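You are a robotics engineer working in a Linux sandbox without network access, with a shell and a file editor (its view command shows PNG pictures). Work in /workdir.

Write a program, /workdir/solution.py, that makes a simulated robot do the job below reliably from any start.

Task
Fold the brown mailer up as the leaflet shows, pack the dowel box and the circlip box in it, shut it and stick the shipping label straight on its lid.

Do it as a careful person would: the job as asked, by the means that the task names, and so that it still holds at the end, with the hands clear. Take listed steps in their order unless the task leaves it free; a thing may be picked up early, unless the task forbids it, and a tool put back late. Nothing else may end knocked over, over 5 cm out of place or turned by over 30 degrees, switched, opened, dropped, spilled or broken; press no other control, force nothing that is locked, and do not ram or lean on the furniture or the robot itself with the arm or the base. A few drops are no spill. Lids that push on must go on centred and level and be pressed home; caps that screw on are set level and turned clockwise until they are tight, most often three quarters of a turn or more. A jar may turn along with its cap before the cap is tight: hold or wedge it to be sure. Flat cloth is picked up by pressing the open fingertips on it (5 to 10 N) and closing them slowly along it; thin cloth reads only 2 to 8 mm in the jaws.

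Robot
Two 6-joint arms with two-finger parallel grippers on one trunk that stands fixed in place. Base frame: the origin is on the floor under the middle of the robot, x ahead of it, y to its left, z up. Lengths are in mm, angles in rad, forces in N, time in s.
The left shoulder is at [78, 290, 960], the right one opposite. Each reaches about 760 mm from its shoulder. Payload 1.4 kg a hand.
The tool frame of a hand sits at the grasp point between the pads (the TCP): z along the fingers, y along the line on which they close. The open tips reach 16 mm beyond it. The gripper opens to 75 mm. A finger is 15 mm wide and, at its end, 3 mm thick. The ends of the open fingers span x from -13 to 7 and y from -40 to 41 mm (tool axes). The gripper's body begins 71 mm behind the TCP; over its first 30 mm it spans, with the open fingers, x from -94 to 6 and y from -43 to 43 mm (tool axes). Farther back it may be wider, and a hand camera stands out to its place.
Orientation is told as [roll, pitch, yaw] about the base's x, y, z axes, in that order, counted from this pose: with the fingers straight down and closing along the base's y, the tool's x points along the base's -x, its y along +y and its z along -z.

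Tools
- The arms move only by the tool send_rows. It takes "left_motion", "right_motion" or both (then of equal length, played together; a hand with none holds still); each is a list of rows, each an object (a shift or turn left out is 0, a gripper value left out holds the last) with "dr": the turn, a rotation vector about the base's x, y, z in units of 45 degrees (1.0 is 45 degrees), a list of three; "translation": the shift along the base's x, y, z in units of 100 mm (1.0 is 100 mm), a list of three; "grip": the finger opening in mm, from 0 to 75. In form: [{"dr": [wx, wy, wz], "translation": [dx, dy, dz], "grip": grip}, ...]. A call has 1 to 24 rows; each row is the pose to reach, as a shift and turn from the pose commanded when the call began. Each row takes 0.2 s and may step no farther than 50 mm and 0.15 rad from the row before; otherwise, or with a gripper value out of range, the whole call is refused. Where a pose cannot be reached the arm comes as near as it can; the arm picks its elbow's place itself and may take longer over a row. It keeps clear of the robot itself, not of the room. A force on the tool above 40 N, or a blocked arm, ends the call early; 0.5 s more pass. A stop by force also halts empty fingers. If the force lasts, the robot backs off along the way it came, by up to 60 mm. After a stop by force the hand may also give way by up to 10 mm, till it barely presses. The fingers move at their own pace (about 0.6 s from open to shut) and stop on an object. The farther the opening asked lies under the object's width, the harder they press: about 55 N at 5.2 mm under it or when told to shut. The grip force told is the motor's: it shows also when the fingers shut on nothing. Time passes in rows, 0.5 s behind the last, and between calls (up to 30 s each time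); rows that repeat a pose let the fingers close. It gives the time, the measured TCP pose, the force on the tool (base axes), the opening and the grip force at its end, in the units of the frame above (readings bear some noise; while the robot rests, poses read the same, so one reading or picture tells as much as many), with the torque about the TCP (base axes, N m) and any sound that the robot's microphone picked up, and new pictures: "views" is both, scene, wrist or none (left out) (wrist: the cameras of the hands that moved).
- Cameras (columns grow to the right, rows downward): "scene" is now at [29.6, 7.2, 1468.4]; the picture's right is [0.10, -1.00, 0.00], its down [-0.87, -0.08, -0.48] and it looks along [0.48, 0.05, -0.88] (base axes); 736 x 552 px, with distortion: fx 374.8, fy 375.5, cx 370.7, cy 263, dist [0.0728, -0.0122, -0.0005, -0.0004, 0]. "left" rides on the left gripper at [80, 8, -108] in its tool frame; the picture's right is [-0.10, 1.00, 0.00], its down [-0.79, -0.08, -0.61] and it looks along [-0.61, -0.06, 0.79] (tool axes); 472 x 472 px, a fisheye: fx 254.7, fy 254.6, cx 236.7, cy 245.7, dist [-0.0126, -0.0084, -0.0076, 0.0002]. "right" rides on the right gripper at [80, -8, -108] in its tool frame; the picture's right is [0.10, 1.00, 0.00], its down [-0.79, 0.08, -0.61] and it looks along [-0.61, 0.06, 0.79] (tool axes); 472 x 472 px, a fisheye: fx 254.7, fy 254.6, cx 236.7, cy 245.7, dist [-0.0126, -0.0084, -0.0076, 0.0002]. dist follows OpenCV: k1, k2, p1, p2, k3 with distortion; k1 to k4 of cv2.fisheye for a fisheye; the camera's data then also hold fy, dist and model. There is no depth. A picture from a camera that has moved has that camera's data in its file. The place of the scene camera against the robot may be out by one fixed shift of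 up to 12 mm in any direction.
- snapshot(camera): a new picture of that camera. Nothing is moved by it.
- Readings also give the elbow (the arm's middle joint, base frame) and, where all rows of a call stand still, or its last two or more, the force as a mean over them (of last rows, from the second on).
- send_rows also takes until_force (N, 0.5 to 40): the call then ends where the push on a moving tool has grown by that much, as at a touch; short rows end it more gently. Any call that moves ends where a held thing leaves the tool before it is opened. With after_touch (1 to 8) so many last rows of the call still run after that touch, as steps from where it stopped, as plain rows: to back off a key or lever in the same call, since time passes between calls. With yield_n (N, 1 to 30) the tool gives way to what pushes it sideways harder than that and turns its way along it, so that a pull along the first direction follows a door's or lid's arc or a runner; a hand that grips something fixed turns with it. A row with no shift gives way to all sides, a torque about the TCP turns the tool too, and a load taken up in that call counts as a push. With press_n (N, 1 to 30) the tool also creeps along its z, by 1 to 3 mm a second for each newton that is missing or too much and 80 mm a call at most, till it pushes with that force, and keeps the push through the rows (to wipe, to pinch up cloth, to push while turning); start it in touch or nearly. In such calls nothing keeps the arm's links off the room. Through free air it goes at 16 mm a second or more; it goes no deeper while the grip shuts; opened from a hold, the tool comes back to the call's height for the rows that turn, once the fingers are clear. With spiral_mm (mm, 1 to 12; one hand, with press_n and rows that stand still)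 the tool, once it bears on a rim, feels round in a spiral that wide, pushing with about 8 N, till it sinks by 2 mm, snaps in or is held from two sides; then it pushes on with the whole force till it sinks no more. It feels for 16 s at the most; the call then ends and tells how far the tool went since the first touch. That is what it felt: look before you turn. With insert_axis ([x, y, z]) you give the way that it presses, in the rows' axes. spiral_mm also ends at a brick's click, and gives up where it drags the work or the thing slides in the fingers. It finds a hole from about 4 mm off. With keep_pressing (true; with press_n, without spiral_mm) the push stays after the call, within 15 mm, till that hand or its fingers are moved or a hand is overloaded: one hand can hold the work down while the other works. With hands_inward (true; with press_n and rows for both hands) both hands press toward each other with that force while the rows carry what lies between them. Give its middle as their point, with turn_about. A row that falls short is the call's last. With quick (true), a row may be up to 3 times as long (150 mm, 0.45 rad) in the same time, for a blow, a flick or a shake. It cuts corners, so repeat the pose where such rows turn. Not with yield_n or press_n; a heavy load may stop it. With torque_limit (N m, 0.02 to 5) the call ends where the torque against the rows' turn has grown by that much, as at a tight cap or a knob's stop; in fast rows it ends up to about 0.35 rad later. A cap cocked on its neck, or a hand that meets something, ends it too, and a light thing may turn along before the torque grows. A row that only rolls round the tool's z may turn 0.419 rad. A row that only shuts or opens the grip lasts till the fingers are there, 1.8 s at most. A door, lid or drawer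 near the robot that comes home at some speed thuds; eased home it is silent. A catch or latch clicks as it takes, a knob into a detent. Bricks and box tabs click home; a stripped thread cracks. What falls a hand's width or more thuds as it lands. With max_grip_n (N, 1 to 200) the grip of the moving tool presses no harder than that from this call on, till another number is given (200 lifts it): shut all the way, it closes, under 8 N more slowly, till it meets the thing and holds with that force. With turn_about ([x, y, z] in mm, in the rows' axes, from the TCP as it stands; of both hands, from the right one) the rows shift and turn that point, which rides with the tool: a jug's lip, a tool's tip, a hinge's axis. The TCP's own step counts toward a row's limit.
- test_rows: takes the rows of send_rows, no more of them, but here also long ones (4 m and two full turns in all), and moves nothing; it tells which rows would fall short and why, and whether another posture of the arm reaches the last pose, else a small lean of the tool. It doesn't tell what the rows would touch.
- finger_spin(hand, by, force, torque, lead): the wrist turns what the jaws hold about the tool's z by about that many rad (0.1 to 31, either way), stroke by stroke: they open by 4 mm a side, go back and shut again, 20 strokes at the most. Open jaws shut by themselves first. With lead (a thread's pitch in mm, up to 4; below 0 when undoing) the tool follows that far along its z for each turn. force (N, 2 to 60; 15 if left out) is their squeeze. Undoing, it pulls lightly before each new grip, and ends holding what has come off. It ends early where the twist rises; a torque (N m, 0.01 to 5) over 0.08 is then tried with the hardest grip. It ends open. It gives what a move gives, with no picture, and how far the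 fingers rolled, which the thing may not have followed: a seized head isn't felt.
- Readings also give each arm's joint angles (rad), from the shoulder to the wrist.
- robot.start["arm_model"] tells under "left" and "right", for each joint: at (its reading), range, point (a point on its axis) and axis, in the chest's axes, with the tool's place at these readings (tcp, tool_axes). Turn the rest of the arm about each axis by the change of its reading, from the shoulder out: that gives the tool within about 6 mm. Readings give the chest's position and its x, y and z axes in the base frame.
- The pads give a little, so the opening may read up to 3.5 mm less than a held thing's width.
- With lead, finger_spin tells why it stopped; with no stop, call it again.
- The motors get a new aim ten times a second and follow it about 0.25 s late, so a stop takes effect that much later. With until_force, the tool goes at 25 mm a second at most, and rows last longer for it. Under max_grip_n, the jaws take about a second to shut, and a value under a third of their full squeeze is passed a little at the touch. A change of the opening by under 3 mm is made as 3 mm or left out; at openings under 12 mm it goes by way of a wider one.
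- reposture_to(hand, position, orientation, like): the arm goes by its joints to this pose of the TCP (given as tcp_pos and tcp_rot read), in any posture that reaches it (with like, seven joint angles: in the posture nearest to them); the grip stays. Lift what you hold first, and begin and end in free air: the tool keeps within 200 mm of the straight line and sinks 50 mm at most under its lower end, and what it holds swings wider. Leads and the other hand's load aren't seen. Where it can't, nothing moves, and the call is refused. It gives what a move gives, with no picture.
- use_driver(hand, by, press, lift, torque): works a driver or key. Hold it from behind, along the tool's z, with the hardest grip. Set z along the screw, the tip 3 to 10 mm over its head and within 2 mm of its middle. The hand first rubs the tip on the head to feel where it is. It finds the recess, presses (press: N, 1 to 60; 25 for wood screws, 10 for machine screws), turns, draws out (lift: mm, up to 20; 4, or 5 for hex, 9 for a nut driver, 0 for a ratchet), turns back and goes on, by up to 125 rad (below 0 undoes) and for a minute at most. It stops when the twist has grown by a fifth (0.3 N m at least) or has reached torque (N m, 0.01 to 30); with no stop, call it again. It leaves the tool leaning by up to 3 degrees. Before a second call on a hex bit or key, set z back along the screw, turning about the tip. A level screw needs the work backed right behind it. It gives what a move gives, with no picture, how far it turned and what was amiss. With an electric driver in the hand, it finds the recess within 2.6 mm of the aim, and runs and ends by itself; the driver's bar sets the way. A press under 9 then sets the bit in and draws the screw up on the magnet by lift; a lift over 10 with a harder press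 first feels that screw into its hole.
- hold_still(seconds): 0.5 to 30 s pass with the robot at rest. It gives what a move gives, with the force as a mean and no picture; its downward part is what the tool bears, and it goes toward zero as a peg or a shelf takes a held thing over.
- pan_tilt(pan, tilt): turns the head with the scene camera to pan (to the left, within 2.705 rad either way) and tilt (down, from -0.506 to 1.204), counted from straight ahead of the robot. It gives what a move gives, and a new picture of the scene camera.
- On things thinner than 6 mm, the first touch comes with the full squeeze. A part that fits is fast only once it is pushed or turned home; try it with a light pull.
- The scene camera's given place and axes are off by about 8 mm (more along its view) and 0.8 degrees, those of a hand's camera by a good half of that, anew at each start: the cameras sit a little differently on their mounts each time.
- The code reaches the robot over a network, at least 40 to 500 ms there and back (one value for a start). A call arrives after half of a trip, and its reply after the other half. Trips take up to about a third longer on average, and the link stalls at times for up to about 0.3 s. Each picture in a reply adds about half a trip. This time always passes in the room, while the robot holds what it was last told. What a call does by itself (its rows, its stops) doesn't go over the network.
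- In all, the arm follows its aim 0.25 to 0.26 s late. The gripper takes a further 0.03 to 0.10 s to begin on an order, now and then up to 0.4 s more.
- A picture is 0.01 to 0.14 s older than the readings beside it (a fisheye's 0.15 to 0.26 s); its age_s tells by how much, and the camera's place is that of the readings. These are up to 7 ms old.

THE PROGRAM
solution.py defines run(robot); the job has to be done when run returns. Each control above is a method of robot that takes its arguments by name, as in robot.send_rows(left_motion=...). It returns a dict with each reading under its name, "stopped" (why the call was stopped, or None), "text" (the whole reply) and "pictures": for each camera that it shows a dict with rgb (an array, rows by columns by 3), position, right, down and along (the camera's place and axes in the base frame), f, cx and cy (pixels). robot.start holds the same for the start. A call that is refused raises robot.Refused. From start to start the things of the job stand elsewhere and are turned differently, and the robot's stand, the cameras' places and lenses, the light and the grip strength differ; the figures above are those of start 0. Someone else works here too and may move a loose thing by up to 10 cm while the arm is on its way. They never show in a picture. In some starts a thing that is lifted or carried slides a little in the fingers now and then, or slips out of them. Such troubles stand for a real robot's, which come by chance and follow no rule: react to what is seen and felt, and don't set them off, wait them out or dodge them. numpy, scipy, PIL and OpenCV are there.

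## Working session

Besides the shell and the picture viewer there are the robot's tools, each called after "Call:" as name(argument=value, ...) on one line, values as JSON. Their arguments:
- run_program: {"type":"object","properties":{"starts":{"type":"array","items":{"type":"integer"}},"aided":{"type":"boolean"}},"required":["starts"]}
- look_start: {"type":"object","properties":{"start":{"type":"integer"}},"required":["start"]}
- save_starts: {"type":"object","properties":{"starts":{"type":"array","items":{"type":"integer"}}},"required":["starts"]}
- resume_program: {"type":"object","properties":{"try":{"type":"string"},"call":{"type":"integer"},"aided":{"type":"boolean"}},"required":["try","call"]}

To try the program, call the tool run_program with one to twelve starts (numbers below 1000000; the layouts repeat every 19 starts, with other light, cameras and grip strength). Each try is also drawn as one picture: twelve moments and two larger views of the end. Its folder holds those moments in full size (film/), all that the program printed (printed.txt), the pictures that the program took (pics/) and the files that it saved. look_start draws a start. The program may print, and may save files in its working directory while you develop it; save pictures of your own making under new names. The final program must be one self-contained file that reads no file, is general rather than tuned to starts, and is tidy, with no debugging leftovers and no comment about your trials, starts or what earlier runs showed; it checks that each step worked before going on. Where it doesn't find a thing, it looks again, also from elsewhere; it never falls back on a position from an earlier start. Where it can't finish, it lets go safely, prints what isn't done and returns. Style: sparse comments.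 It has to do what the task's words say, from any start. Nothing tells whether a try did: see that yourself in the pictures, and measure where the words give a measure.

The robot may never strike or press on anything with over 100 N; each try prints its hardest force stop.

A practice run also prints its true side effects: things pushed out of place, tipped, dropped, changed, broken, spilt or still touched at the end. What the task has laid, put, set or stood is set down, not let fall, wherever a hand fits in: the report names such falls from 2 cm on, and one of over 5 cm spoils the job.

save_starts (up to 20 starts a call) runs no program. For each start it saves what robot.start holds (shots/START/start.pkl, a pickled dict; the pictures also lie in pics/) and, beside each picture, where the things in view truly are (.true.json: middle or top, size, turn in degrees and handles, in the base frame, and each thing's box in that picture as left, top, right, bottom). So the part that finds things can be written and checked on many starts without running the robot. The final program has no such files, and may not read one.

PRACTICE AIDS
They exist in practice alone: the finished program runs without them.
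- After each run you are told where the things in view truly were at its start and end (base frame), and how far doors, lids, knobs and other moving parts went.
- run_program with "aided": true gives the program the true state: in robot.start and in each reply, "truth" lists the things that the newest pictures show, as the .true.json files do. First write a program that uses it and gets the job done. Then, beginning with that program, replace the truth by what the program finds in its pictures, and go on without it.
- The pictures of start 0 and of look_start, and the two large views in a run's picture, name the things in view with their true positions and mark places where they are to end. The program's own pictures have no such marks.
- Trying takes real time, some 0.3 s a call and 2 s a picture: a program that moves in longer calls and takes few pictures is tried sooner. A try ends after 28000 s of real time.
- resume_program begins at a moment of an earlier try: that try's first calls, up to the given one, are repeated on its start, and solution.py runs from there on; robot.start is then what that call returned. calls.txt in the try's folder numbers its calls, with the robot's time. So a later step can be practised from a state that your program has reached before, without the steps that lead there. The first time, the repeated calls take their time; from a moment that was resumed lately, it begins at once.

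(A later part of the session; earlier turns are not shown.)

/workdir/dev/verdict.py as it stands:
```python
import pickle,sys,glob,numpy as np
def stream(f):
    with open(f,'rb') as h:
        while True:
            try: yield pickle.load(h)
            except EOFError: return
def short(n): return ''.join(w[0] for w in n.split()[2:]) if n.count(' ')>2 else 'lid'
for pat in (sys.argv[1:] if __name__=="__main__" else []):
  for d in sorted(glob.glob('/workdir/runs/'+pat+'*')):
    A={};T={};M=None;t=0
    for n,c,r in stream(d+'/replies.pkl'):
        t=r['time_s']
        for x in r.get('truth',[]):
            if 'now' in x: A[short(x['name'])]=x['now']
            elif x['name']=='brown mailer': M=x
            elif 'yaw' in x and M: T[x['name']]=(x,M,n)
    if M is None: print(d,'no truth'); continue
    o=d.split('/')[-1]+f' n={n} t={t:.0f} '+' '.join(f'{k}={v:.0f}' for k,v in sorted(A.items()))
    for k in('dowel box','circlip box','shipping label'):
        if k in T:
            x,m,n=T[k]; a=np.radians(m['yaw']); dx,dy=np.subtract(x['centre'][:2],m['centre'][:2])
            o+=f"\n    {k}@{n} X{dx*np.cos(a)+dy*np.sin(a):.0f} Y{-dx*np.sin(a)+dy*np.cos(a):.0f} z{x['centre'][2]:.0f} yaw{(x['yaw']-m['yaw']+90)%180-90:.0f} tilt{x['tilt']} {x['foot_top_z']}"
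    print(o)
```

```bash
cd /workdir && python dev/verdict.py 113; sed -n 320,395p src/i_job.py; ls runs/113_start119 | head -50; wc runs/113_start119/log.txt
```

```text
113_start100 n=396 t=879 bw=91 fw=89 lbe=90 lfe=90 lid=92 liw=92 llw=103 low=90 lwt=88 rbe=90 rfe=90 riw=91 rlw=103 row=90 rwt=88 tf=88
    dowel box@396 X24 Y4 z751 yaw-90 tilt0 [743.0, 760.0]
    circlip box@350 X-36 Y3 z752 yaw89 tilt0 [743.0, 761.0]
    shipping label@396 X18 Y4 z802 yaw1 tilt2 [800.0, 804.0]
113_start112 n=361 t=859 bw=91 fw=89 lbe=90 lfe=90 lid=91 liw=99 llw=103 low=90 lwt=80 rbe=90 rfe=90 riw=95 rlw=103 row=90 rwt=85 tf=88
    dowel box@315 X28 Y3 z751 yaw-90 tilt0 [743.0, 760.0]
    circlip box@361 X-32 Y-0 z752 yaw-90 tilt0 [743.0, 761.0]
    shipping label@361 X21 Y1 z802 yaw-1 tilt3 [800.0, 804.0]
113_start118 n=355 t=762 bw=91 fw=89 lbe=90 lfe=90 lid=91 liw=95 llw=103 low=90 lwt=85 rbe=90 rfe=90 riw=98 rlw=103 row=90 rwt=81 tf=88
    dowel box@309 X29 Y4 z751 yaw-89 tilt0 [743.0, 760.0]
    circlip box@309 X-30 Y4 z752 yaw-90 tilt0 [743.0, 761.0]
    shipping label@355 X20 Y1 z802 yaw0 tilt3 [800.0, 804.0]
113_start119 n=154 t=370 bw=61 fw=88 lbe=-2 lfe=-42 lid=-25 liw=-0 llw=0 low=1 lwt=0 rbe=87 rfe=-42 riw=-0 rlw=-1 row=0 rwt=0 tf=0
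    dowel box@154 X131 Y203 z748 yaw52 tilt0 [740.0, 757.0]
    circlip box@154 X245 Y117 z749 yaw-3 tilt0 [740.0, 758.0]
    shipping label@111 X-431 Y-80 z815 yaw-6 tilt0 [815.0, 816.0]
113_start126 n=346 t=741 bw=91 fw=89 lbe=90 lfe=90 lid=92 liw=93 llw=103 low=90 lwt=86 rbe=90 rfe=90 riw=87 rlw=103 row=90 rwt=92 tf=88
    dowel box@346 X28 Y4 z751 yaw-90 tilt0 [743.0, 760.0]
    circlip box@300 X-35 Y7 z752 yaw88 tilt0 [743.0, 761.0]
    shipping label@346 X12 Y-0 z802 yaw1 tilt3 [800.0, 804.0]
113_start127 n=376 t=870 bw=91 fw=89 lbe=90 lfe=90 lid=92 liw=93 llw=103 low=90 lwt=86 rbe=90 rfe=90 riw=87 rlw=103 row=90 rwt=93 tf=88
    dowel box@330 X28 Y-3 z751 yaw-90 tilt0 [743.0, 760.0]
    circlip box@376 X-34 Y-2 z752 yaw-89 tilt0 [743.0, 761.0]
    shipping label@376 X18 Y6 z802 yaw-1 tilt3 [800.0, 804.0]
113_start128 n=352 t=792 bw=91 fw=89 lbe=90 lfe=90 lid=92 liw=92 llw=103 low=90 lwt=87 rbe=90 rfe=90 riw=92 rlw=103 row=90 rwt=87 tf=88
    dowel box@306 X29 Y3 z751 yaw89 tilt0 [743.0, 760.0]
    circlip box@352 X-32 Y-1 z752 yaw89 tilt0 [743.0, 761.0]
    shipping label@352 X20 Y4 z802 yaw0 tilt3 [800.0, 804.0]
113_start129 n=339 t=731 bw=91 fw=89 lbe=90 lfe=90 lid=92 liw=94 llw=103 low=90 lwt=85 rbe=90 rfe=90 riw=87 rlw=103 row=90 rwt=93 tf=88
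    dowel box@293 X30 Y2 z751 yaw89 tilt0 [743.0, 760.0]
    circlip box@293 X-32 Y2 z752 yaw89 tilt0 [743.0, 761.0]
    shipping label@339 X15 Y-0 z802 yaw0 tilt3 [800.0, 804.0]
113_start130 n=369 t=883 bw=91 fw=89 lbe=90 lfe=90 lid=92 liw=88 llw=103 low=90 lwt=91 rbe=90 rfe=90 riw=90 rlw=103 row=90 rwt=90 tf=88
    dowel box@323 X27 Y6 z751 yaw-90 tilt0 [743.0, 760.0]
    circlip box@323 X-34 Y4 z752 yaw-89 tilt0 [743.0, 761.0]
    shipping label@369 X19 Y4 z802 yaw0 tilt3 [800.0, 804.0]
113_start131 n=389 t=936 bw=91 fw=89 lbe=90 lfe=90 lid=91 liw=88 llw=103 low=90 lwt=92 rbe=90 rfe=90 riw=91 rlw=102 row=90 rwt=89 tf=88
    dowel box@343 X29 Y4 z751 yaw-90 tilt0 [743.0, 760.0]
    circlip box@389 X-31 Y1 z752 yaw-89 tilt0 [743.0, 761.0]
    shipping label@389 X21 Y5 z802 yaw-1 tilt3 [800.0, 804.0]
113_start132 n=329 t=765 bw=91 fw=89 lbe=90 lfe=90 lid=92 liw=96 llw=103 low=90 lwt=83 rbe=90 rfe=90 riw=87 rlw=103 row=90 rwt=92 tf=88
    dowel box@283 X29 Y5 z751 yaw-90 tilt0 [743.0, 760.0]
    circlip box@283 X-30 Y2 z752 yaw-90 tilt0 [743.0, 761.0]
    shipping label@329 X21 Y4 z802 yaw-1 tilt3 [800.0, 804.0]
113_start138 n=405 t=951 bw=91 fw=89 lbe=90 lfe=90 lid=92 liw=92 llw=103 low=90 lwt=88 rbe=90 rfe=90 riw=98 rlw=103 row=90 rwt=81 tf=88
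    dowel box@405 X27 Y3 z751 yaw-89 tilt0 [743.0, 760.0]
    circlip box@359 X-35 Y4 z752 yaw-89 tilt0 [743.0, 761.0]
    shipping label@405 X17 Y4 z802 yaw1 tilt3 [800.0, 804.0]

    def hook(self, side, hook):
        """Tells whether the pad got under the flap's edge."""
        self.travel(side, hook.above, 95)
        self.move(side, hook.land)
        self.move(side, hook.pick)
        if self.lag(side, hook.pick[-1]) @ hook.out > -14:
            self.move(side, hook.walk)
            if self.lag(side, hook.walk[-1]) @ hook.out > -14:
                return True
        self.move(side, [hook.above.but(30 * UP)])
        return False

    def raise_front(self):
        side = self.first
        for _ in range(7):
            before = self.mailer.place
            self.rest(side)
            if -side not in self.body.holds:
                self.press(-side, PRESS_BACK)
            self.look({'back': 3})
            if abs(offset(before, self.mailer.place)).max() > 25:
                self.release(-side)
                self.drag_blank()
            elif self.hook(side, FRONT_HOOK):
                self.move(side, TIP_FLOOR, wait=1)
                if self.pinch(side, PINCH_FRONT):
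                    break
        else:
            raise Unfinished('the front wall could not be lifted')
        self.release(-side)
        self.move(-side, CLEAR_OF_BACK)
        self.move(side, LOWER_FLOOR, wait=1)
        self.fold({'front': 89, 'back': 42})
        self.look({'back': 8})
        self.press(-side, PRESS_FLOOR, 120)
        self.move(side, FRONT_OVER, wait=2)
        self.body.dwell(6)
        self.move(side, FRONT_BACK)
        self.fold({'front': 89, ('front ear', RIGHT): -42, ('front ear', LEFT): -42})
        self.look({'back': 5})
        if self.pinch(side, REGRIP_FRONT):
            self.hold_front(side, 88)
            self.hand_over(side)
        else:
            self.move(side, leave_front(88))
            self.take_front(side, 88)

    def raise_back(self):
        side = -self.first
        self.carry(back_stage(self.first), 88)
        raised = {'back': 82, 'lid': -30, **{('back ear', end): -13 for end in SIDES}}
        for _ in range(3):
            far, near, *pinch = reach_for_wing(self.mailer.folds['back'], self.mailer.folds['lid'])
            self.travel(side, far, 120)
            self.move(side, [near], wait=1)
            if self.pinch(side, pinch):
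                self.move(side, BACK_OVER, wait=1)
                self.body.dwell(6)
                self.move(side, BACK_BACK)
            else:
                self.move(side, [near, far])
            self.rest(side)
            self.look({'back': 8, 'lid': 8}, choices=[raised, {**dict.fromkeys(raised, 0), 'back': 42}])
            if self.mailer.folds['back'] > 68:
                return
        raise Unfinished('the back wall could not be raised')

    def fold_ear(self, side, ear):
        end = EARS[ear]
        for _ in range(3):
            near, push, leave = ear_paths(end, self.mailer.folds['back' if end > 0 else 'front'])
            self.travel(side, near[0])
            self.move(side, near[1:] + push, wait=1)
            self.body.dwell(3)
            self.move(side, leave)
calls.txt
film
film.png
keys.txt
log.txt
pics
printed.txt
replies.pkl
solution.py
state00.key
state00.pkl
state01.key
state01.pkl
state02.key
state02.pkl
state03.key
state03.pkl
state04.key
state04.pkl
state05.key
state05.pkl
v003s.pkl
v006r.pkl
v007l.pkl
v010r.pkl
v011l.pkl
v014r.pkl
v015l.pkl
v018r.pkl
v019l.pkl
v022r.pkl
v023l.pkl
v025s.pkl
v029s.pkl
v032r.pkl
v038r.pkl
v043s.pkl
v044s.pkl
v046s.pkl
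v050s.pkl
v054s.pkl
v058s.pkl
v059s.pkl
v062r.pkl
v063l.pkl
v066r.pkl
v067l.pkl
v072s.pkl
v078s.pkl
v085s.pkl
  93 1314 8109 runs/113_start119/log.txt
```

View /workdir/runs/113_start119/film.png

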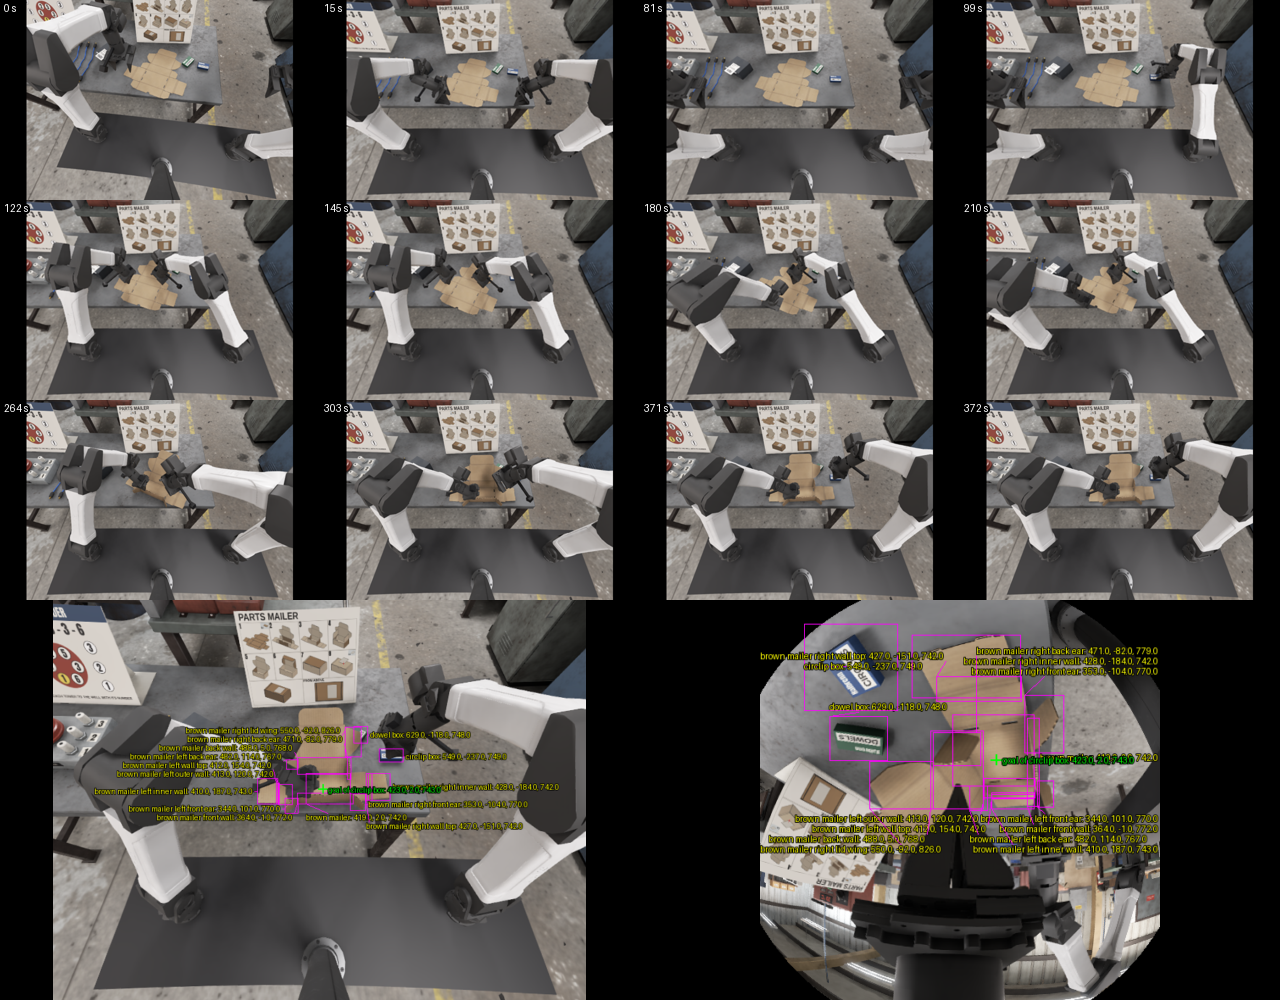

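```bash
cd /workdir && cat runs/113_start119/log.txt; sed -n '/^EARS/,/^$/p;/^def ear_paths/,/^$/p' src/g_paths.py; cat src/b_arm.py
```

```text
0 == 0 finding the things t=0 real=0
3   fit card [ 471.   99. -106.] share 0.92 err 11.4,-6.3,-0.6  [1]
23   fit paper [ 576.  468. -122.] share 0.88 err 9.9,1.7,0.3 [1]
23   fit green [ 637. -116.  -34.] share 0.93 err 7.6,1.7,1.1 [1]
23   fit blue [ 609. -223.   81.] share 0.58 err 8.8,0.7,0.7 [1]
23 == 1 making room t=30 real=299
25   fit blue [ 608. -223.   81.] share 0.63 err 8.5,0.7,1.4 [1]
27 clear_table/stage_box R[287. 208.  40.] lag[ 3. -2. -5.] f[ 0. -1.  0.] g0.0 M460,105,-105 
29   fit blue [ 543. -236.  -89.] share 0.71 err 8.2,-0.5,3.4 [1]
32   fit blue [ 542. -238.   88.] share 0.97 err 6.7,-1.6,0.3 [1]
33 clear_table/stage_box/pick_box R[306. 160.   7.] lag[2. 1. 4.] f[-0.  0.  0.] g66.5 M460,105,-105 
34 clear_table/stage_box/pick_box R[304. 159.   4.] lag[3. 2. 5.] f[1. 1. 3.] g44.0 M460,105,-105 
35 clear_table/stage_box/pick_box R[306. 160.  47.] lag[ 2. -3. -5.] f[ 0. -1. -1.] g44.0 M460,105,-105 
37 clear_table/stage_box/put_box R[303. 178.  47.] lag[1. 0. 2.] f[ 1. -1. -1.] g44.0 M460,105,-105 
38   fit blue [ 3.  1. -0.] share 0.74 err 8.5,-1.3,0.7 [1]
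39 clear_table/stage_box/put_box R[305. 179.   7.] lag[ 2. -1.  2.] f[0. 0. 2.] g44.0 M460,105,-105 
40 clear_table/stage_box/put_box R[305. 179.   7.] lag[ 1. -1.  1.] f[-0. -0. -0.] g64.9 M460,105,-105 
41 clear_table/stage_box/put_box R[305. 179.  47.] lag[ 1. -2. -6.] f[ 1. -2. -1.] g64.9 M460,105,-105 
43   fit blue [ 557. -237.  -87.] share 0.67 err 7.6,-0.2,3.5 [1]
44   fit green [ 637. -116.  -34.] share 0.95 err 7.6,1.7,0.8 [1]
44 == 2 bringing the mailer within reach t=106 real=378
46   fit card [ 468.  107. -105.] share 0.99 err 8.4,1.6,-0.4  [1]
48 drag_blank R[100.  41.  28.] lag[ 3.  1. -4.] f[ 0. -1. -0.] g0.0 L[-127.   -9.   28.] lag[ 1. -3. -5.] f[ 0. -1.  0.] g0.0 M441,113,-109 
50   fit card [ 449.  114. -109.] share 0.99 err 8.4,1.3,0.5  [1]
52 drag_blank R[115.  33.  28.] lag[ 4.  1. -5.] f[ 2. -0. -0.] g0.0 L[-114.   -7.   28.] lag[-0. -2. -4.] f[-0. -2. -0.] g0.0 M419,114,-113 
54   fit card [ 428.  116. -113.] share 0.98 err 9.0,1.9,-0.1  [1]
56 drag_blank R[99. 75. 28.] lag[ 3.  2. -5.] f[ 0.  0. -0.] g0.0 L[-124.    9.   28.] lag[ 0. -1. -3.] f[-0. -0. -0.] g0.0 M418,115,-113 
58   fit card [ 427.  116. -113.] share 0.98 err 9.2,1.2,-0.4  [1]
67 == 3 the front wall t=156 real=448
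70 raise_front/press/press R[15. 92.  3.] lag[ 4.  1. -3.] f[ 1. -1.  9.] g0.0 M418,115,-113 
71 raise_front/press/press R[15. 92. -1.] lag[ 7. -1. -1.] f[ 4. -0. 20.] g0.0 M418,115,-113 
72   fit card [ 427.  116. -113.] share 0.99 err 9.3,1.2,-0.5 bw=-0(0) [1]
74 raise_front/hook L[ -52. -121.    0.] lag[ 3. -1. -0.] f[ 0. -0.  6.] g30.3 M418,115,-113 
75 raise_front/hook L[ -52. -113.   19.] lag[ 8. 49. 15.] f[ 1.  1. -1.] g30.3 M420,115,-114 
76 raise_front/hook L[ -52. -121.   42.] lag[-2.  2. -1.] f[ 0.  2. -1.] g30.3 M420,115,-114 
78   fit card [ 429.  117. -114.] share 0.98 err 8.5,1.9,-0.0 bw=-0(0) [1]
80 raise_front/hook L[ -52. -122.    0.] lag[ 1. -1.  1.] f[ 0. -1.  9.] g30.3 M420,115,-114 
81 raise_front/hook L[ -52. -113.   19.] lag[ 0.  4. -0.] f[-1. -5. -2.] g30.8 M420,115,-114 z746 t5 bw=5
82 raise_front/hook L[ -52. -113.   19.] lag[-8. 54. 23.] f[ 1. -2.  0.] g30.3 M420,116,-114 bw=-0
83 raise_front/hook L[ -52. -122.   42.] lag[-1. -1. -0.] f[ 0.  0. -0.] g30.3 M420,116,-114 
85   fit card [ 429.  117. -114.] share 0.98 err 9.0,1.0,-0.1 bw=-0(-0) [1]
87 raise_front/hook L[ -52. -122.    0.] lag[1. 0. 2.] f[ 1. -0.  9.] g30.3 M420,116,-114 
88 raise_front/hook L[ -52. -113.   19.] lag[0. 5. 0.] f[-0. -5. -1.] g30.8 M421,116,-114 z746 t5 bw=5
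89 raise_front/hook L[ -52. -113.   19.] lag[-1.  2.  2.] f[-0. -8.  1.] g30.8 M421,116,-114 z745 t4 
90 raise_front L[-52.  60. 155.] lag[-1.  2.  2.] f[ 1. -3.  0.] g30.4 M471,93,-115 z795 t91 fw=5 bw=91
91 raise_front/pinch L[-52.  60. 146.] lag[ 2. -5.  2.] f[ 1. -1.  0.] g2.6 M469,94,-115 z795 t89 fw=0
92 raise_front/release R[15. 92. 31.] lag[-2.  3.  5.] f[-1.  1.  1.] g0.0 M470,93,-114 z796 t89 
93 !! stopped in row 11 (right hand): the arm was blocked; the commanded pose is now the measured one
94 raise_front R[230.  40. 150.] lag[-8.  7.  8.] f[ 1.  1. -0.] g0.0 M470,93,-114 z796 t86 fw=4 bw=86
95 raise_front L[-52. -54.  42.] lag[ 1.  2. -0.] f[-0. -1.  3.] g2.6 M422,116,-115 fw=88 bw=41
96   fit card [ 431.  117. -115.] share 0.97 err 9.0,1.3,0.3 bw=41(41) [1]
98 raise_front/press/press R[62. 32.  3.] lag[ 1.  7. -2.] f[-1.  0.  6.] g0.0 M422,116,-115 
99 raise_front/press/press R[62. 32. -5.] lag[3. 7. 4.] f[ 4. -1. 19.] g0.0 M422,116,-115 
100 raise_front L[-52. -16.  20.] lag[-1.  6.  1.] f[ 1. -4. 19.] g29.9 M426,117,-117 lfe=-43 fw=152 rfe=-43
102 raise_front L[-52. -52.  44.] lag[1. 0. 2.] f[ 1. -2.  1.] g29.9 M426,117,-117 fw=95
103   fit card [ 435.  118. -117.] share 0.93 err 9.0,1.1,-0.1 bw=41(41) [1]
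104 raise_front/pinch L[-52. -57.  42.] lag[-0.  1.  1.] f[-1.  0.  2.] g2.6 M426,117,-117 fw=89
105 raise_front/hold_front/hold/renew_hold L[-52. -55.  42.] lag[-2.  1. -0.] f[-0.  0. 14.] g2.6 M426,117,-117 
106 raise_front/hand_over/release R[62. 32. 31.] lag[-9.  7.  7.] f[ 0. -0. -2.] g0.0 M426,117,-117 
108   fit card [ 435.  118. -117.] share 0.92 err 9.1,1.0,0.3  [1]
108 == 4 the back wall t=257 real=593
110 raise_back/carry L[ 7. -5. 42.] lag[-0.  3.  1.] f[-1. -0.  1.] g2.6 M449,43,-116 
111 raise_back/carry L[ 7. -8. 42.] lag[-1.  7.  2.] f[-0. -0.  3.] g2.6 M449,43,-116 
112   fit card [ 458.   44. -116.] share 0.90 err 8.9,0.7,0.3  [1]
113 raise_back/carry/renew_hold L[-52. -55.  42.] lag[-2.  0. -1.] f[ 1. -1. 14.] g2.6 M449,43,-116 
115 raise_back R[ 76. 165.  98.] lag[-10.   6.  12.] f[-0.  0. -0.] g70.2 M449,43,-115 
116 raise_back/pinch R[ 76. 128. 129.] lag[-7.  6.  6.] f[ 2. -0. -0.] g2.2 M449,43,-115 z745 t4 fw=92 bw=54
117 raise_back R[ 76.  -1. 119.] lag[-0. 21. 17.] f[ 6. -2. 22.] g2.2 M450,43,-115 fw=88 bw=113 lid=-15
120 raise_back R[162. 102. 141.] lag[-12.   9.   9.] f[-1.  1.  0.] g60.2 M450,43,-115 bw=76 lid=-25
122   fit card [ 460.   45. -115.] share 0.94 err 9.6,1.5,0.0 bw=77(76) lid=-27(-25) [1]
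122   fit card [ 460.   45. -115.] share 0.95 err 9.6,1.5,0.0 bw=77(76) lid=-27(-25) rbe=-13(-2) lbe=-0(-2) [1]
122 == 5 the ears t=295 real=675
124 fold_ears/carry L[ 33. -89.  42.] lag[0. 8. 3.] f[-2.  2.  5.] g2.6 M421,-2,-89 
125 fold_ears/carry L[ 33. -97.  42.] lag[2. 9. 3.] f[-1.  2.  2.] g2.6 M414,-2,-90 z743 t1 
126   fit card [424.  -1. -89.] share 0.74 err 9.8,1.3,0.7  [1]
127 fold_ears/carry/renew_hold L[-52. -55.  42.] lag[-1.  0.  1.] f[-2. -2. 14.] g2.6 M415,-1,-89 
129 fold_ears/fold_ear R[54. 36. 13.] lag[-0. 17. 14.] f[ 2. -2.  1.] g0.0 M417,2,-87 rbe=152 bw=61
131 fold_ears/fold_ear R[100.  10.  88.] lag[-6.  9.  8.] f[-0. -0. -1.] g0.0 M417,2,-87 rbe=87
133   fit card [427.   3. -87.] share 0.96 err 8.8,0.6,-0.2 bw=61(61) lid=-22(-25) [1]
133   fit card [427.   3. -87.] share 0.98 err 8.8,0.8,-0.2 rbe=87(87) bw=61(61) lid=-22(-25) [1]
135 fold_ears/fold_ear R[ 54. -35.  12.] lag[-6.  2.  9.] f[-1.  1. -0.] g0.0 M418,2,-87 
137 fold_ears/fold_ear R[100.  -5.  85.] lag[-6.  8.  7.] f[ 1. -1. -1.] g0.0 M418,2,-87 
139   fit card [427.   3. -87.] share 0.95 err 9.2,0.7,-0.2 bw=60(61) lid=-22(-25) [1]
139   fit card [427.   3. -87.] share 0.98 err 9.2,0.7,-0.2 rfe=-42(-42) bw=60(61) lid=-22(-25) [1]
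141 fold_ears/fold_ear R[ 54. -35.  12.] lag[-5.  2.  9.] f[-0. -0.  2.] g0.0 M419,2,-87 
143 fold_ears/fold_ear R[100.  -5.  85.] lag[-6.  8.  7.] f[-0.  0.  0.] g0.0 M419,2,-87 
145   fit card [428.   3. -87.] share 0.95 err 9.1,0.8,-0.2 bw=61(61) lid=-22(-25) [1]
145   fit card [428.   3. -87.] share 0.98 err 9.1,0.8,-0.2 rfe=-42(-42) bw=61(61) lid=-22(-25) [1]
147 fold_ears/fold_ear R[ 54. -35.  12.] lag[-6.  2.  9.] f[-0.  1. -0.] g0.0 M419,2,-87 
149 fold_ears/fold_ear R[100.  -5.  85.] lag[-7.  8.  7.] f[-0.  0. -1.] g0.0 M419,2,-87 
151   fit card [428.   3. -87.] share 0.95 err 9.4,0.6,-0.3 bw=61(61) lid=-22(-25) [1]
151   fit card [428.   3. -87.] share 0.97 err 9.3,0.6,-0.3 rfe=-42(-42) bw=61(61) lid=-22(-25) [1]
151 FAILED a front ear could not be folded in
def ear_paths(end, wall):
    """Shut fingertips push the front (-1) or back (1) ear in: approach, push, return."""
    leaning = shift(*BACK_CREASE) @ frame(rx(min(wall - 80, 0))) @ shift(*-BACK_CREASE)

EARS = {'back ear': 1, 'front ear': -1}

# ---------------------------------------------------------------- the arms

DOWN = np.diag([-1.0, 1.0, -1.0])
LOWEST = vec(-2.5, -1.515, 0.37, -1.515, -1.515, -2.039)
HIGHEST = vec(2.5, 2.039, 3.034, 1.515, 1.515, 2.039)
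STIFFNESS = vec(80, 80, 80, 12, 10, 10)           # N m / rad, of the joints' control
FLEX = vec(1.0, 1.0, 1.5, 13, 13, 13) * 1e-3      # rad / N m, unseen by the motors
MASSES = vec(1.2, 0.85, 0.4, 0.35, 0.55)
WRIST_TO_TCP = vec(44, 0, 166.3)
CHEST = Block((0, 0, 0), (310, 760, 110), shift(0, 0, 790))

FINGER = np.array([(7, 0, 16), (-13, 0, 13), (7, 3, 16), (-13, 3, 13), (6, 9, -9), (-33, 5, -9),
                   (6, 18, -30), (-63, 8, -30), (6, 0, -52), (6, 28, -52), (-40, 28, -52),
                   (-94, 0, -50), (-94, 12, -50), (6, 33, -71), (-44, 33, -71), (-94, 33, -71)], float)
HAND = [cuboid((6, -44, -94), (-43, 0, 43), (-71, -85)), cylinder((-44, 0, -85), (-44, 0, -195), 30),
        cuboid((0, 35, 70), (-6, 6), (-114, -126)), cuboid((70, 102), (-20, 20), (-100, -136))]
WRIST = [cylinder((30, 0, 0), (100, 0, 0), 33), cylinder((60, 0, 0), (60, 0, 74), 30),
         cylinder((0, -38, 74), (0, 38, 74), 36)]
FOREARM = cylinder((0, 0, 45), (245, 0, 60), 42, 6)
UPPER_ARM = cylinder((0, 0, 0), (0, 0, 290), 55, 4)

# Errors of an arm: shift of its base, joint offsets, shift and turn of its camera.
ARM_ERROR = np.repeat([4, 0.015, 0.045, 5, 0.008], 3)


class Arm:
    """Kinematics of one arm, with the errors found by calibration."""

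    def __init__(self, side):
        self.side = side
        self.name = 'right' if side == RIGHT else 'left'
        self.base = vec(60, -300 * side, 960)
        self.error = np.zeros(len(ARM_ERROR))

    def joints(self, reply):
        a, s = reply[self.name + '_joint angles'], self.side
        return vec(s * a[0], a[1], a[3], a[4], s * (np.pi / 2 - a[5]), -s * a[6])

    def read_pose(self, reply):
        turn = Rotation.from_euler('xyz', reply[self.name + '_tcp_rot']).as_matrix()
        return frame(turn @ DOWN, reply[self.name + '_tcp_pos'])

    def links(self, q):
        """Frames of the upper arm, forearm, wrist, hand's shaft and tool."""
        a = np.degrees(np.moveaxis(q, -1, 0))
        upper = frame(rz(a[0]), self.base) @ frame(ry(a[1]), (20, 0, 0))
        fore = upper @ frame(ry(a[2] - 90), (0, 0, 264))
        wrist = fore @ frame(ry(a[3] - 90), (245, 0, 60)) @ shift(0, 0, -74)
        shaft = wrist @ frame(rx(a[4]))
        return upper, fore, wrist, shaft, shaft @ frame(rz(a[5]) @ DOWN) @ shift(*WRIST_TO_TCP)

    def forward(self, q):
        return self.links(q)[-1]

    def axes(self, q):
        upper, fore, wrist, shaft, tool = self.links(q)
        points = [self.base, upper[:3, 3], fore[:3, 3], apply(wrist, (0, 0, 74)), wrist[:3, 3], wrist[:3, 3]]
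        return np.array(points), np.array([(0, 0, 1), *[upper[:3, 1]] * 3, wrist[:3, 0], shaft[:3, 2]]), tool

    def jacobian(self, q):
        points, axes, tool = self.axes(q)
        return np.vstack([np.cross(axes, tool[:3, 3] - points).T, axes.T])

    def solve(self, T):
        """Joint angles for a pose or an array of poses; out of reach, the elbow is overstretched."""
        R = T[..., :3, :3]
        w = T[..., :3, 3] - R @ WRIST_TO_TCP - self.base
        swing = np.arctan2(w[..., 1], w[..., 0])
        M = rz(-np.degrees(swing)) @ R @ DOWN
        pitch = np.arctan2(M[..., 0, 2], M[..., 2, 2])
        x = np.hypot(w[..., 0], w[..., 1]) - 20 + 74 * np.sin(pitch)
        z = w[..., 2] + 74 * np.cos(pitch)
        fore = np.hypot(245, 60)
        stretch = (x * x + z * z - 264 ** 2 - fore ** 2) / (2 * 264 * fore)
        bend = np.arccos(np.clip(stretch, -1, 1)) - 2 * np.clip(stretch - 1, 0, 0.5)
        shoulder = np.arctan2(x, z) - np.arctan2(fore * np.sin(bend), 264 + fore * np.cos(bend))
        elbow = bend + np.arctan2(60, 245)
        return np.stack([swing, shoulder, elbow, pitch + np.pi - shoulder - elbow,
                         np.arcsin(np.clip(-M[..., 1, 2], -1, 1)), np.arctan2(M[..., 1, 0], M[..., 1, 1])], -1)

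    def sag(self, q):
        p, axes, tool = self.axes(q)
        centres = np.array([(p[1] + p[2]) / 2, (p[2] + p[3]) / 2, (p[3] + p[4]) / 2, p[4],
                            apply(tool, (-40, 0, -100))])
        levers = np.array([MASSES[max(j - 1, 0):] @ (centres[max(j - 1, 0):] - p[j]) for j in range(6)])
        return FLEX * (np.cross(levers, (0, 0, -9.81e-3)) * axes).sum(1)

    def true_joints(self, q, error=None):
        error = self.error if error is None else error
        return q + error[3:9] + self.sag(q)

    def true_pose(self, q, error=None):
        error = self.error if error is None else error
        return shift(*error[:3]) @ self.forward(self.true_joints(q, error))

    def joints_for(self, T):
        """Readings at which the tool truly is at T, leaving out the sag."""
        return self.solve(shift(*-self.error[:3]) @ T) - self.error[3:9]

    def nearest(self, T):
        """Readings within the joints' ranges that bring the tool truly nearest to T."""
        wanted = self.joints_for(T)
        wanted = wanted - self.sag(wanted)
        q, weight = np.clip(wanted, LOWEST, HIGHEST), np.repeat([1, 120], 3)
        for _ in range(0 if (q == wanted).all() else 4):
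            slopes = np.vstack([weight[:, None] * self.jacobian(q), 15 * np.eye(6)])
            misses = np.r_[weight * difference(self.true_pose(q), T), np.zeros(6)]
            q = q + lsq_linear(slopes, misses, (LOWEST - q, HIGHEST - q), 'bvls').x
        return q

    def within(self, T):
        """The pose, bent to the joints' ranges where it lies beyond them."""
        q = self.solve(T)
        return T if joint_room(q) > -1 else self.forward(np.clip(q, LOWEST, HIGHEST))

    def command(self, T, force, moment):
        """Pose to command so that the tool truly is at T and exerts that force and moment."""
        q = self.nearest(T)
        lead = self.jacobian(q).T @ np.r_[force, moment] / 1000 / STIFFNESS
        return self.forward(np.clip(q + lead / max(1, abs(lead).max() / 0.225), LOWEST, HIGHEST))

    def solids(self, q, opening):
        """Convex point sets that cover the fingers, hand, wrist, forearm and upper arm."""
        upper, fore, wrist, _, tool = [shift(*self.error[:3]) @ T for T in self.links(q)]
        finger = FINGER + (0, opening / 2, 0)
        return ([apply(tool, part) for part in (finger, finger * (1, -1, 1), *HAND)]
                + [apply(wrist, part) for part in WRIST] + [apply(fore, FOREARM), apply(upper, UPPER_ARM)])


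def joint_room(q):
    return np.degrees(np.minimum(q - LOWEST, HIGHEST - q).min(-1))
```

```bash
cd /workdir && cat src/e_sight.py src/f_motion.py; cat dev/wrap.py
```

```text
# ---------------------------------------------------------------- calibration

SCENE_ERROR = vec(9, 9, 11, 0.012, 0.012, 0.012)
POSTURE_SCATTER = vec(0.7, 0.7, 0.7, 0.004, 0.004, 0.004)


class Sight:
    """Turns pictures into calibrated views, and learns the errors of arms and cameras from the flat blank."""

    def __init__(self, arms):
        self.arms = arms
        self.scene_error = np.zeros(6)
        self.tints = {}
        self.places = []
        self.sightings = []

    def camera_pose(self, arm, q, mount, error=None):
        if arm is None:
            return mount @ nudge(self.scene_error if error is None else error)
        error = arm.error if error is None else error
        return arm.true_pose(q, error) @ mount @ nudge(error[9:15])

    def view(self, reply, arm=None):
        name = arm.name if arm else 'scene'
        view = View(reply['pictures'][name])
        view.mounting = ((arm, arm.joints(reply), inverse(arm.read_pose(reply)) @ view.pose) if arm
                         else (None, None, view.pose))
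        view.pose = self.camera_pose(*view.mounting)
        solids = [cuboid((x, x + 80), (y, y + 95), (877, 893))
                  for x in (-80, 0, 80) for y in range(-380, 380, 95)]
        for other in self.arms:
            solids += other.solids(other.true_joints(other.joints(reply)), reply[other.name + '_finger_gap'])
        view.hide(solids)
        if name not in self.tints:
            self.tints[name] = view.tint()
        view.balance(*self.tints[name])
        return view

    def learn(self, views, blank):
        """Adds views of the blank at one place; gives the blank as then seen."""
        self.places.append(blank.place)
        for view in views:
            pose, covariance, share = fit_camera(view, blank)
            if share > 0.6:
                scatter = POSTURE_SCATTER * (1 if view.mounting[0] else 0.2)
                weight = np.linalg.inv(np.linalg.cholesky(covariance + np.diag(scatter ** 2)))
                self.sightings.append((view.mounting, len(self.places) - 1, pose, weight))
        self.adjust()
        for view in views:
            view.pose = self.camera_pose(*view.mounting)
        return Mailer(self.places[-1])

    def adjust(self):
        spread = np.r_[SCENE_ERROR, ARM_ERROR, ARM_ERROR]
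        cuts = np.cumsum([len(SCENE_ERROR), len(ARM_ERROR), len(ARM_ERROR)])

        def misfit(values):
            scene, *errors, places = np.split(values, cuts)
            parts = [values[:len(spread)] / spread]
            for mounting, place, pose, weight in self.sightings:
                error = errors[self.arms.index(mounting[0])] if mounting[0] else scene
                gap = inverse(self.camera_pose(*mounting, error)) @ planar(places.reshape(-1, 3)[place]) @ pose
                off = weight @ difference(np.eye(4), gap)
                parts.append(off / (1 + off @ off / 30) ** 0.25)
            return np.concatenate(parts)

        start = np.concatenate([self.scene_error, *[arm.error for arm in self.arms], *self.places])
        scale = np.r_[spread, [10, 10, 1] * len(self.places)]
        self.scene_error, *errors, places = np.split(least_squares(misfit, start, x_scale=scale, max_nfev=15).x, cuts)
        for arm, error in zip(self.arms, errors):
            arm.error = error
        self.places = list(places.reshape(-1, 3))

    def count(self, arm):
        return sum(mounting[0] is arm for mounting, *_ in self.sightings)


# ---------------------------------------------------------------- motion

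TIP = vec(7, 0, 16)        # the corner of the shut fingertips on the camera's side
TCP = vec(0, 0, 0)


class Way:
    """Puts the tool's point `at` on `point`, with that opening, exerting that force there and that couple.

    The hand gets there in rows of at most `pace` mm.
    """

    def __init__(self, point, turn, at=TIP, grip=None, force=(0, 0, 0), pace=30, couple=(0, 0, 0)):
        self.point, self.force, self.grip, self.pace = vec(*point), vec(*force), grip, pace
        self.pose = frame(turn, point) @ shift(*-vec(*at))
        self.moment = np.cross(self.point - self.pose[:3, 3], self.force) + couple

    def but(self, by=(0, 0, 0), **changes):
        at = apply(inverse(self.pose), self.point)
        values = {'grip': self.grip, 'force': self.force, 'pace': self.pace, **changes}
        return Way(self.point + by, self.pose[:3, :3], at, **values)

    def placed(self, T, side=RIGHT):
        """This way in the room, mirrored for the left hand."""
        way, mirror = copy(self), T @ np.diag([side, 1, 1, 1])
        way.pose = mirror @ self.pose @ np.diag([1, side, 1, 1])
        way.point = apply(mirror, self.point)
        way.force, way.moment = mirror[:3, :3] @ self.force, side * mirror[:3, :3] @ self.moment
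        return way

    def against(self, other, share):
        """Also bears a share of the other hand's force, of which the table takes the downward part."""
        way, load = copy(self), share * np.maximum(other.force, (-np.inf, -np.inf, 0))
        way.force = self.force - load
        way.moment = self.moment - np.cross(other.point - self.pose[:3, 3], load)
        return way


def pushing(ways, force):
    """The ways with that force added along their course."""
    course = np.gradient([way.point for way in ways], axis=0)
    return [way.but(force=way.force + force * d / max(np.linalg.norm(d), 0.5)) for way, d in zip(ways, course)]


def passage(arm, start, end, height):
    """Ways from a pose to a way: up to a height, across with the wrist turning as its joints allow, down."""
    a, b = (shift(0, 0, max(height - apply(T, TIP)[2], 0)) @ T for T in (start, end.pose))
    qa, qb = arm.solve(a), arm.solve(b)
    ways = [Way(apply(a, TIP) * (1 - t) + apply(b, TIP) * t, arm.forward(qa * (1 - t) + qb * t)[:3, :3], pace=45)
            for t in np.linspace(0, 1, int(abs(qb - qa).max() / 0.4) + 2)]
    for way in ways[1:]:
        way.grip = end.grip
    return ways + [end]


def rows_needed(poses, pace, turn=0.138):
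    steps = [difference(a, b) for a, b in zip(poses, poses[1:])]
    return int(max(max(np.linalg.norm(d[:3]) / pace, np.linalg.norm(d[3:]) / turn) for d in steps)) + 1


def opening(before, after, t):
    """An opening on the way, in steps that are long enough for the gripper to make them as they are."""
    if before is None or after is None:
        return after
    steps = max(abs(after - before) // 4, 1)
    return before + (after - before) * round(t * steps) / steps


class Body:
    """Moves the hands along ways, while a hand that holds the work keeps pressing on it."""

    def __init__(self, robot):
        self.robot, self.reply = robot, robot.start
        self.arms = {side: Arm(side) for side in SIDES}
        self.aims = {side: arm.read_pose(self.reply) for side, arm in self.arms.items()}
        self.holds = {}
        self.clicks = 0

    def call(self, control, **arguments):
        self.reply = {**self.reply, 'pictures': {}, **getattr(self.robot, control)(**arguments)}
        self.clicks += self.reply['text'].count('click')
        return self.reply

    def reading(self, side, name):
        return np.array(self.reply[f'{self.arms[side].name}_{name}'], float)

    def gap(self, side):
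        return float(self.reading(side, 'finger_gap'))

    def pose(self, side):
        return self.arms[side].true_pose(self.arms[side].joints(self.reply))

    def lag(self, side, way):
        """How far the way's point on the tool is from its place."""
        return apply(self.pose(side) @ inverse(way.pose), way.point) - way.point

    def move(self, paths, wait=0, share=0.7):
        """Plays paths of equal length (side -> ways), then stands still for so many rows."""
        leader = next(iter(paths.values()))
        for side, hold in self.holds.items():
            paths = {side: [hold.against(way, share) for way in leader], **paths}
        goals = [{side: (self.arms[side].command(way.pose, way.force, way.moment), way.grip, way.pace)
                  for side, way in zip(paths, ways)} for ways in zip(*paths.values())]
        goals += goals[-1:] * wait
        slips = bumps = 0
        while goals:
            rows, ends = self.rows_to(goals, 0.5 if bumps else 1)
            done = self.send(rows[:24])
            stop = self.reply['stopped']
            if stop and 'left the tool' in self.reply['text'] and slips < 5:
                slips += 1
            elif stop and not bumps:
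                bumps += 1
            elif stop:
                raise Stopped(f'a hand was stopped: {stop}')
            elif done < min(len(rows), 24):
                done = min(end for end in ends if end >= done)
            goals = goals[sum(end <= done for end in ends):]

    def rows_to(self, goals, speed):
        """Rows (side -> pose, grip) through the goals, and how many of them lead to each goal."""
        rows, ends, before = [], [], {side: (self.aims[side], None, 0) for side in goals[0]}
        for goal in goals:
            count = max(rows_needed([before[side][0], T], pace * speed) for side, (T, _, pace) in goal.items())
            for count in range(count, 3 * count + 1):
                poses = {side: [before[side][0], *(self.arms[side].within(blend(before[side][0], T, t))
                                                   for t in np.arange(1, count + 1) / count)]
                         for side, (T, _, _) in goal.items()}
                if max(rows_needed(path, 48, 0.146) for path in poses.values()) == 1:
                    break
            for i in range(1, count + 1):
                rows.append({side: (poses[side][i], opening(before[side][1], grip, i / count))
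                             for side, (_, grip, _) in goal.items()})
            ends.append(len(rows))
            before = goal
        return rows, ends

    def send(self, rows):
        """Gives the number of rows that were played."""
        motions = {}
        for side in rows[0]:
            motion = motions[self.arms[side].name + '_motion'] = []
            for T, grip in (row[side] for row in rows):
                d = difference(self.aims[side], T)
                motion.append({'translation': (d[:3] / 100).tolist(), 'dr': (d[3:] / (np.pi / 4)).tolist(),
                               **({} if grip is None else {'grip': float(np.clip(grip, 0, 75))})})
        reply = self.call('send_rows', **motions)
        stopped = re.search(r'stopped in row (\d+)', reply['text'])
        short = dict(re.findall(r'(left|right) hand out of reach\D*(\d+)', reply['text']))
        done = int(stopped.group(1)) - 1 if stopped else min(map(int, short.values()), default=len(rows))
        for side, arm in self.arms.items():
            if reply['stopped'] or arm.name in short:
                self.aims[side] = arm.read_pose(reply)
            elif side in rows[0]:
                self.aims[side] = rows[done - 1][side][0]
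            if arm.name in short and not reply['stopped']:
                self.settle(side)
        return done

    def settle(self, side):
        """Makes the aim the commanded pose again."""
        T, angles = self.aims[side], self.reading(side, 'joint angles')
        with suppress(self.robot.Refused):
            self.call('reposture_to', hand=self.arms[side].name, position=T[:3, 3].tolist(), like=angles.tolist(),
                      orientation=Rotation.from_matrix(T[:3, :3] @ DOWN).as_euler('xyz').tolist())

    def travel(self, ends, height=TABLE + 110):
        """Takes free hands to their ways (side -> way) through the air."""
        paths = {side: passage(self.arms[side], self.pose(side), end, height) for side, end in ends.items()}
        count = max(map(len, paths.values()))
        self.move({side: path[:-1] + path[-2:-1] * (count - len(path)) + path[-1:] for side, path in paths.items()})

    def press(self, side, way):
        """Lands on the way's point and presses down with its force; gives the way that does so."""
        part = way.but(force=0.55 * way.force, pace=12)
        self.move({side: [way.but(-2 * UP, force=TCP, pace=5), part]}, wait=1)
        arm = self.arms[side]
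        softness = (arm.jacobian(arm.joints(self.reply))[2] ** 2 / STIFFNESS).sum() / 1000
        excess = self.reading(side, 'force')[2] + part.force[2]
        way = way.but(UP * np.clip(excess * softness, -8, 8), pace=15)
        self.move({side: [way]}, wait=1)
        return way

    def dwell(self, seconds):
        self.call('hold_still', seconds=seconds)


# development wrapper: logs, truth comparison, state pickles for resuming
import sys,os,glob,pickle,time,inspect,json,types
import numpy as np, cv2
here=os.path.dirname(os.path.abspath(__file__))
import core
from core import *
np.set_printoptions(precision=0,suppress=True,linewidth=200)
CFG=json.load(open('/workdir/dev/cfg.json'))
class S: n=0; A={}; M=None; things={}; out=None; job=None; t0=time.time()
def log(*a):
    print(S.n,*a,file=S.out,flush=True)
def short(n): return ''.join(w[0] for w in n.split()[2:]) if n.count(' ')>2 else 'lid'
def where():
    return '/'.join(f.function for f in inspect.stack(0)[::-1] if f.filename.endswith('core.py') and f.function not in('move','send','call','<lambda>','<listcomp>','<dictcomp>'))[-46:]
def truth_line():
    o=''
    if S.M is not None: o+='M%.0f,%.0f,%.0f'%tuple(S.M[:3])+(' z%.0f t%s'%tuple(S.M[3:]) if S.M[3]>742.5 else '')
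    ch={k:v for k,v in S.A.items() if abs(v-S.P.get(k,0))>CFG.get('step',2.5)}; S.P.update(ch)
    return o+' '+' '.join(f'{k}={v:.0f}' for k,v in ch.items())
S.P={}
_call=Body.call
def call(self,control,**k):
    r=_call(self,control,**k); S.n+=1
    pickle.dump((S.n,control,{**{a:b for a,b in r.items() if a!='arm_model'},'pictures':{c:{**p,'rgb':cv2.imencode('.png',np.asarray(p['rgb']))[1]} for c,p in r['pictures'].items()}}),S.rep); S.rep.flush()
    print(S.n,*key(r),file=S.keys,flush=True)
    for t in r.get('truth',[]):
        if 'now' in t: S.A[short(t['name'])]=t['now']
        elif t['name']=='brown mailer': S.M=(*t['centre'][:2],t['yaw'],t['centre'][2],t['tilt'])
        elif 'centre' in t: S.things[t['name']]=t
    odd=[l for l in r['text'].split('\n') if l and not l.startswith(('time_s','left_','right_','chest','head','stops so far','left joints','right joints'))]
    if odd and control in('send_rows','hold_still'): log('!!',' | '.join(odd)[:230])
    return r
Body.call=call
_move=Body.move
def move(self,paths,wait=0,share=0.7):
    try: _move(self,paths,wait,share)
    finally:
        w=where(); o=w
        if not w.endswith('travel'):
            R=S.job.mailer.frame[:3,:3] if S.job.mailer else np.eye(3)
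            for side,p in paths.items():
                P=apply(inverse(S.job.mailer.frame),p[-1].point)
                o+=f" {'R' if side>0 else 'L'}{P} lag{R.T@self.lag(side,p[-1])} f{R.T@self.reading(side,'force')} g{self.gap(side):.1f}"
            if 'tuck' in w and -1 in self.holds: o+=f' holdlag{R.T@self.lag(-1,self.holds[-1])} F={np.linalg.norm(paths[1][-1].force):.1f}'
            log(o,truth_line())
Body.move=move
_view=Job.view
def view(self,side=None):
    v=_view(self,side); name=self.body.arms[side].name if side else 'scene'
    pic=dict(v.lens); pic['rgb']=cv2.imencode('.png',np.asarray(pic['rgb']))[1]
    r={k:x for k,x in self.body.reply.items() if k not in('pictures','arm_model')}
    pickle.dump(dict(pic=pic,name=name,reply=r,side=side,sight=self.sight,mailer=self.mailer,A=dict(S.A),M=S.M,things=dict(S.things),where=where()),open(f'v{S.n:03d}{name[0]}.pkl','wb'))
    return v
Job.view=view
NAMES={'front':'fw','back':'bw','lid':'lid','tuck':'tf'}
for s,c in((1,'r'),(-1,'l')): NAMES.update({('outer',s):c+'ow',('top',s):c+'wt',('inner',s):c+'iw',('front ear',s):c+'fe',('back ear',s):c+'be',('wing',s):c+'lw'})
_fit=core.fit_shape
def fit(views,shape,doubts=(),reach=14):
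    m,share=_fit(views,shape,doubts,reach); o=f'  fit {shape.ink} {m.place} share {share:.2f}'
    if shape.ink=='card' and S.M is not None:
        e=wrapped(m.place-S.M[:3]); o+=' err %.1f,%.1f,%.1f '%tuple(e)+' '.join(f'{NAMES[k]}={m.folds[k]:.0f}({S.A.get(NAMES[k],0):.0f})' for k in dict(doubts))
    for n,ink in(('dowel box','green'),('circlip box','blue'),('shipping label','paper')):
        if shape.ink==ink and n in S.things:
            t=S.things[n]; c=m.frame[:3,3]; o+=' err %.1f,%.1f,%.1f'%(c[0]-t['centre'][0],c[1]-t['centre'][1],wrapped(np.degrees(np.arctan2(m.frame[1,0],m.frame[0,0]))-t['yaw'],180))
    log(o,f'[{len(views)}]'); return m,share
core.fit_shape=fit
_lk=core.likeness
def lk(v,m):
    x=_lk(v,m)
    if 'shut_lid' in where() or 'label_on' in where(): log('  like',m.folds.get('lid'),m.folds.get('tuck'),round(x))
    return x
core.likeness=lk
_look=Job.look
def look(self,*a,**k):
    if CFG.get('wrist') and not getattr(S,'dry',0):
        for side in self.body.holds: self.view(side)
    return _look(self,*a,**k)
Job.look=look
def key(r): return np.r_[r['left_joint angles'],r['right_joint angles'],r['time_s']*.001]
class Proxy:
    def __init__(s,robot,replies): s.robot,s.replies,s.Refused=robot,replies,robot.Refused
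    def __getattr__(s,name):
        def f(**k):
            if s.replies:
                n,c,r=s.replies.pop(0); assert c==name,(n,c,name)
                if not s.replies: log('-- live from here')
                return {**r,'pictures':{c:{**p,'rgb':cv2.imdecode(p['rgb'],1)} for c,p in r['pictures'].items()}}
            return getattr(s.robot,name)(**k)
        return f
def stream(f):
    with open(f,'rb') as h:
        while True:
            try: yield pickle.load(h)
            except EOFError: return
def variant():
    for k in range(99):
        try: os.mkdir(f'/tmp/variant/{k}'); return k
        except FileExistsError: pass
def run(robot):
    S.out=open('log.txt','w'); S.rep=open('replies.pkl','wb'); S.keys=open('keys.txt','w'); job=S.job=Job(robot); begin=0
    if CFG.get('patch'): exec(open(CFG['patch']).read(),globals())
    if robot.start['time_s']>0:
        best=(9,None,0); want=key(robot.start)
        for d in sorted(glob.glob('/workdir/runs/*'))[::-1][:40]:
            cand=[(abs(np.loadtxt(f)-want).max(),d,pickle.load(open(f[:-3]+'pkl','rb'))['n']) for f in glob.glob(d+'/state*.key') if abs(np.loadtxt(f)-want).max()<1e-3]
            if os.path.exists(d+'/keys.txt') and os.path.getsize(d+'/keys.txt'):
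                K=np.loadtxt(d+'/keys.txt',ndmin=2); e=abs(K[:,1:]-want).max(1); cand.append((e.min(),d,int(K[e.argmin(),0])))
            for c in cand:
                if c[0]<best[0]-1e-7: best=c
        _,d,n=best
        st=max((s for s in (pickle.load(open(f,'rb')) for f in sorted(glob.glob(d+'/state*.pkl'))) if s['n']<=n),key=lambda s:(s['n'],s['step']))
        robot=Proxy(robot,[x for x in stream(d+'/replies.pkl') if st['n']<x[0]<=n] if n>st['n'] else [])
        job=S.job=st['job']; job.body.robot=robot; begin=st['step']; S.n=st['n']; S.A,S.M,S.things=st['truth']
        log('restored',best); globals().get('restored',lambda job:None)(job)
    for i,(name,step) in list(enumerate(job.steps()))[begin:CFG.get('until',99)]:
        job.body.robot=None; rep=job.body.reply; job.body.reply={**rep,'pictures':{}}
        pickle.dump(dict(job=job,step=i,n=S.n,truth=(S.A,S.M,S.things)),open(f'state{i:02d}.pkl','wb')); np.savetxt(f'state{i:02d}.key',key(rep)); job.body.robot=robot
        log('==',i,name,'t=%.0f real=%.0f'%(rep['time_s'],time.time()-S.t0))
        try: step()
        except (Unfinished,robot.Refused) as e:
            log('FAILED',e); print('FAILED',i,name,e,'call',S.n)
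            if not getattr(S,'dry',0):
                for side in (None,1,-1): job.view(side)
            return
    log('== end',' '.join(f'{k}={v:.0f}' for k,v in S.A.items()),{k:(t['centre'],t.get('yaw'),t.get('tilt')) for k,t in S.things.items() if 'lead' not in k},'t=%.0f real=%.0f'%(job.body.reply['time_s'],time.time()-S.t0)); print('end')
_pt=Job.push_tuck
def pt(self,ways):
    r=_pt(self,ways); log('    tuck angle %.0f radius %.1f need %.1f'%r); return r
Job.push_tuck=pt
```

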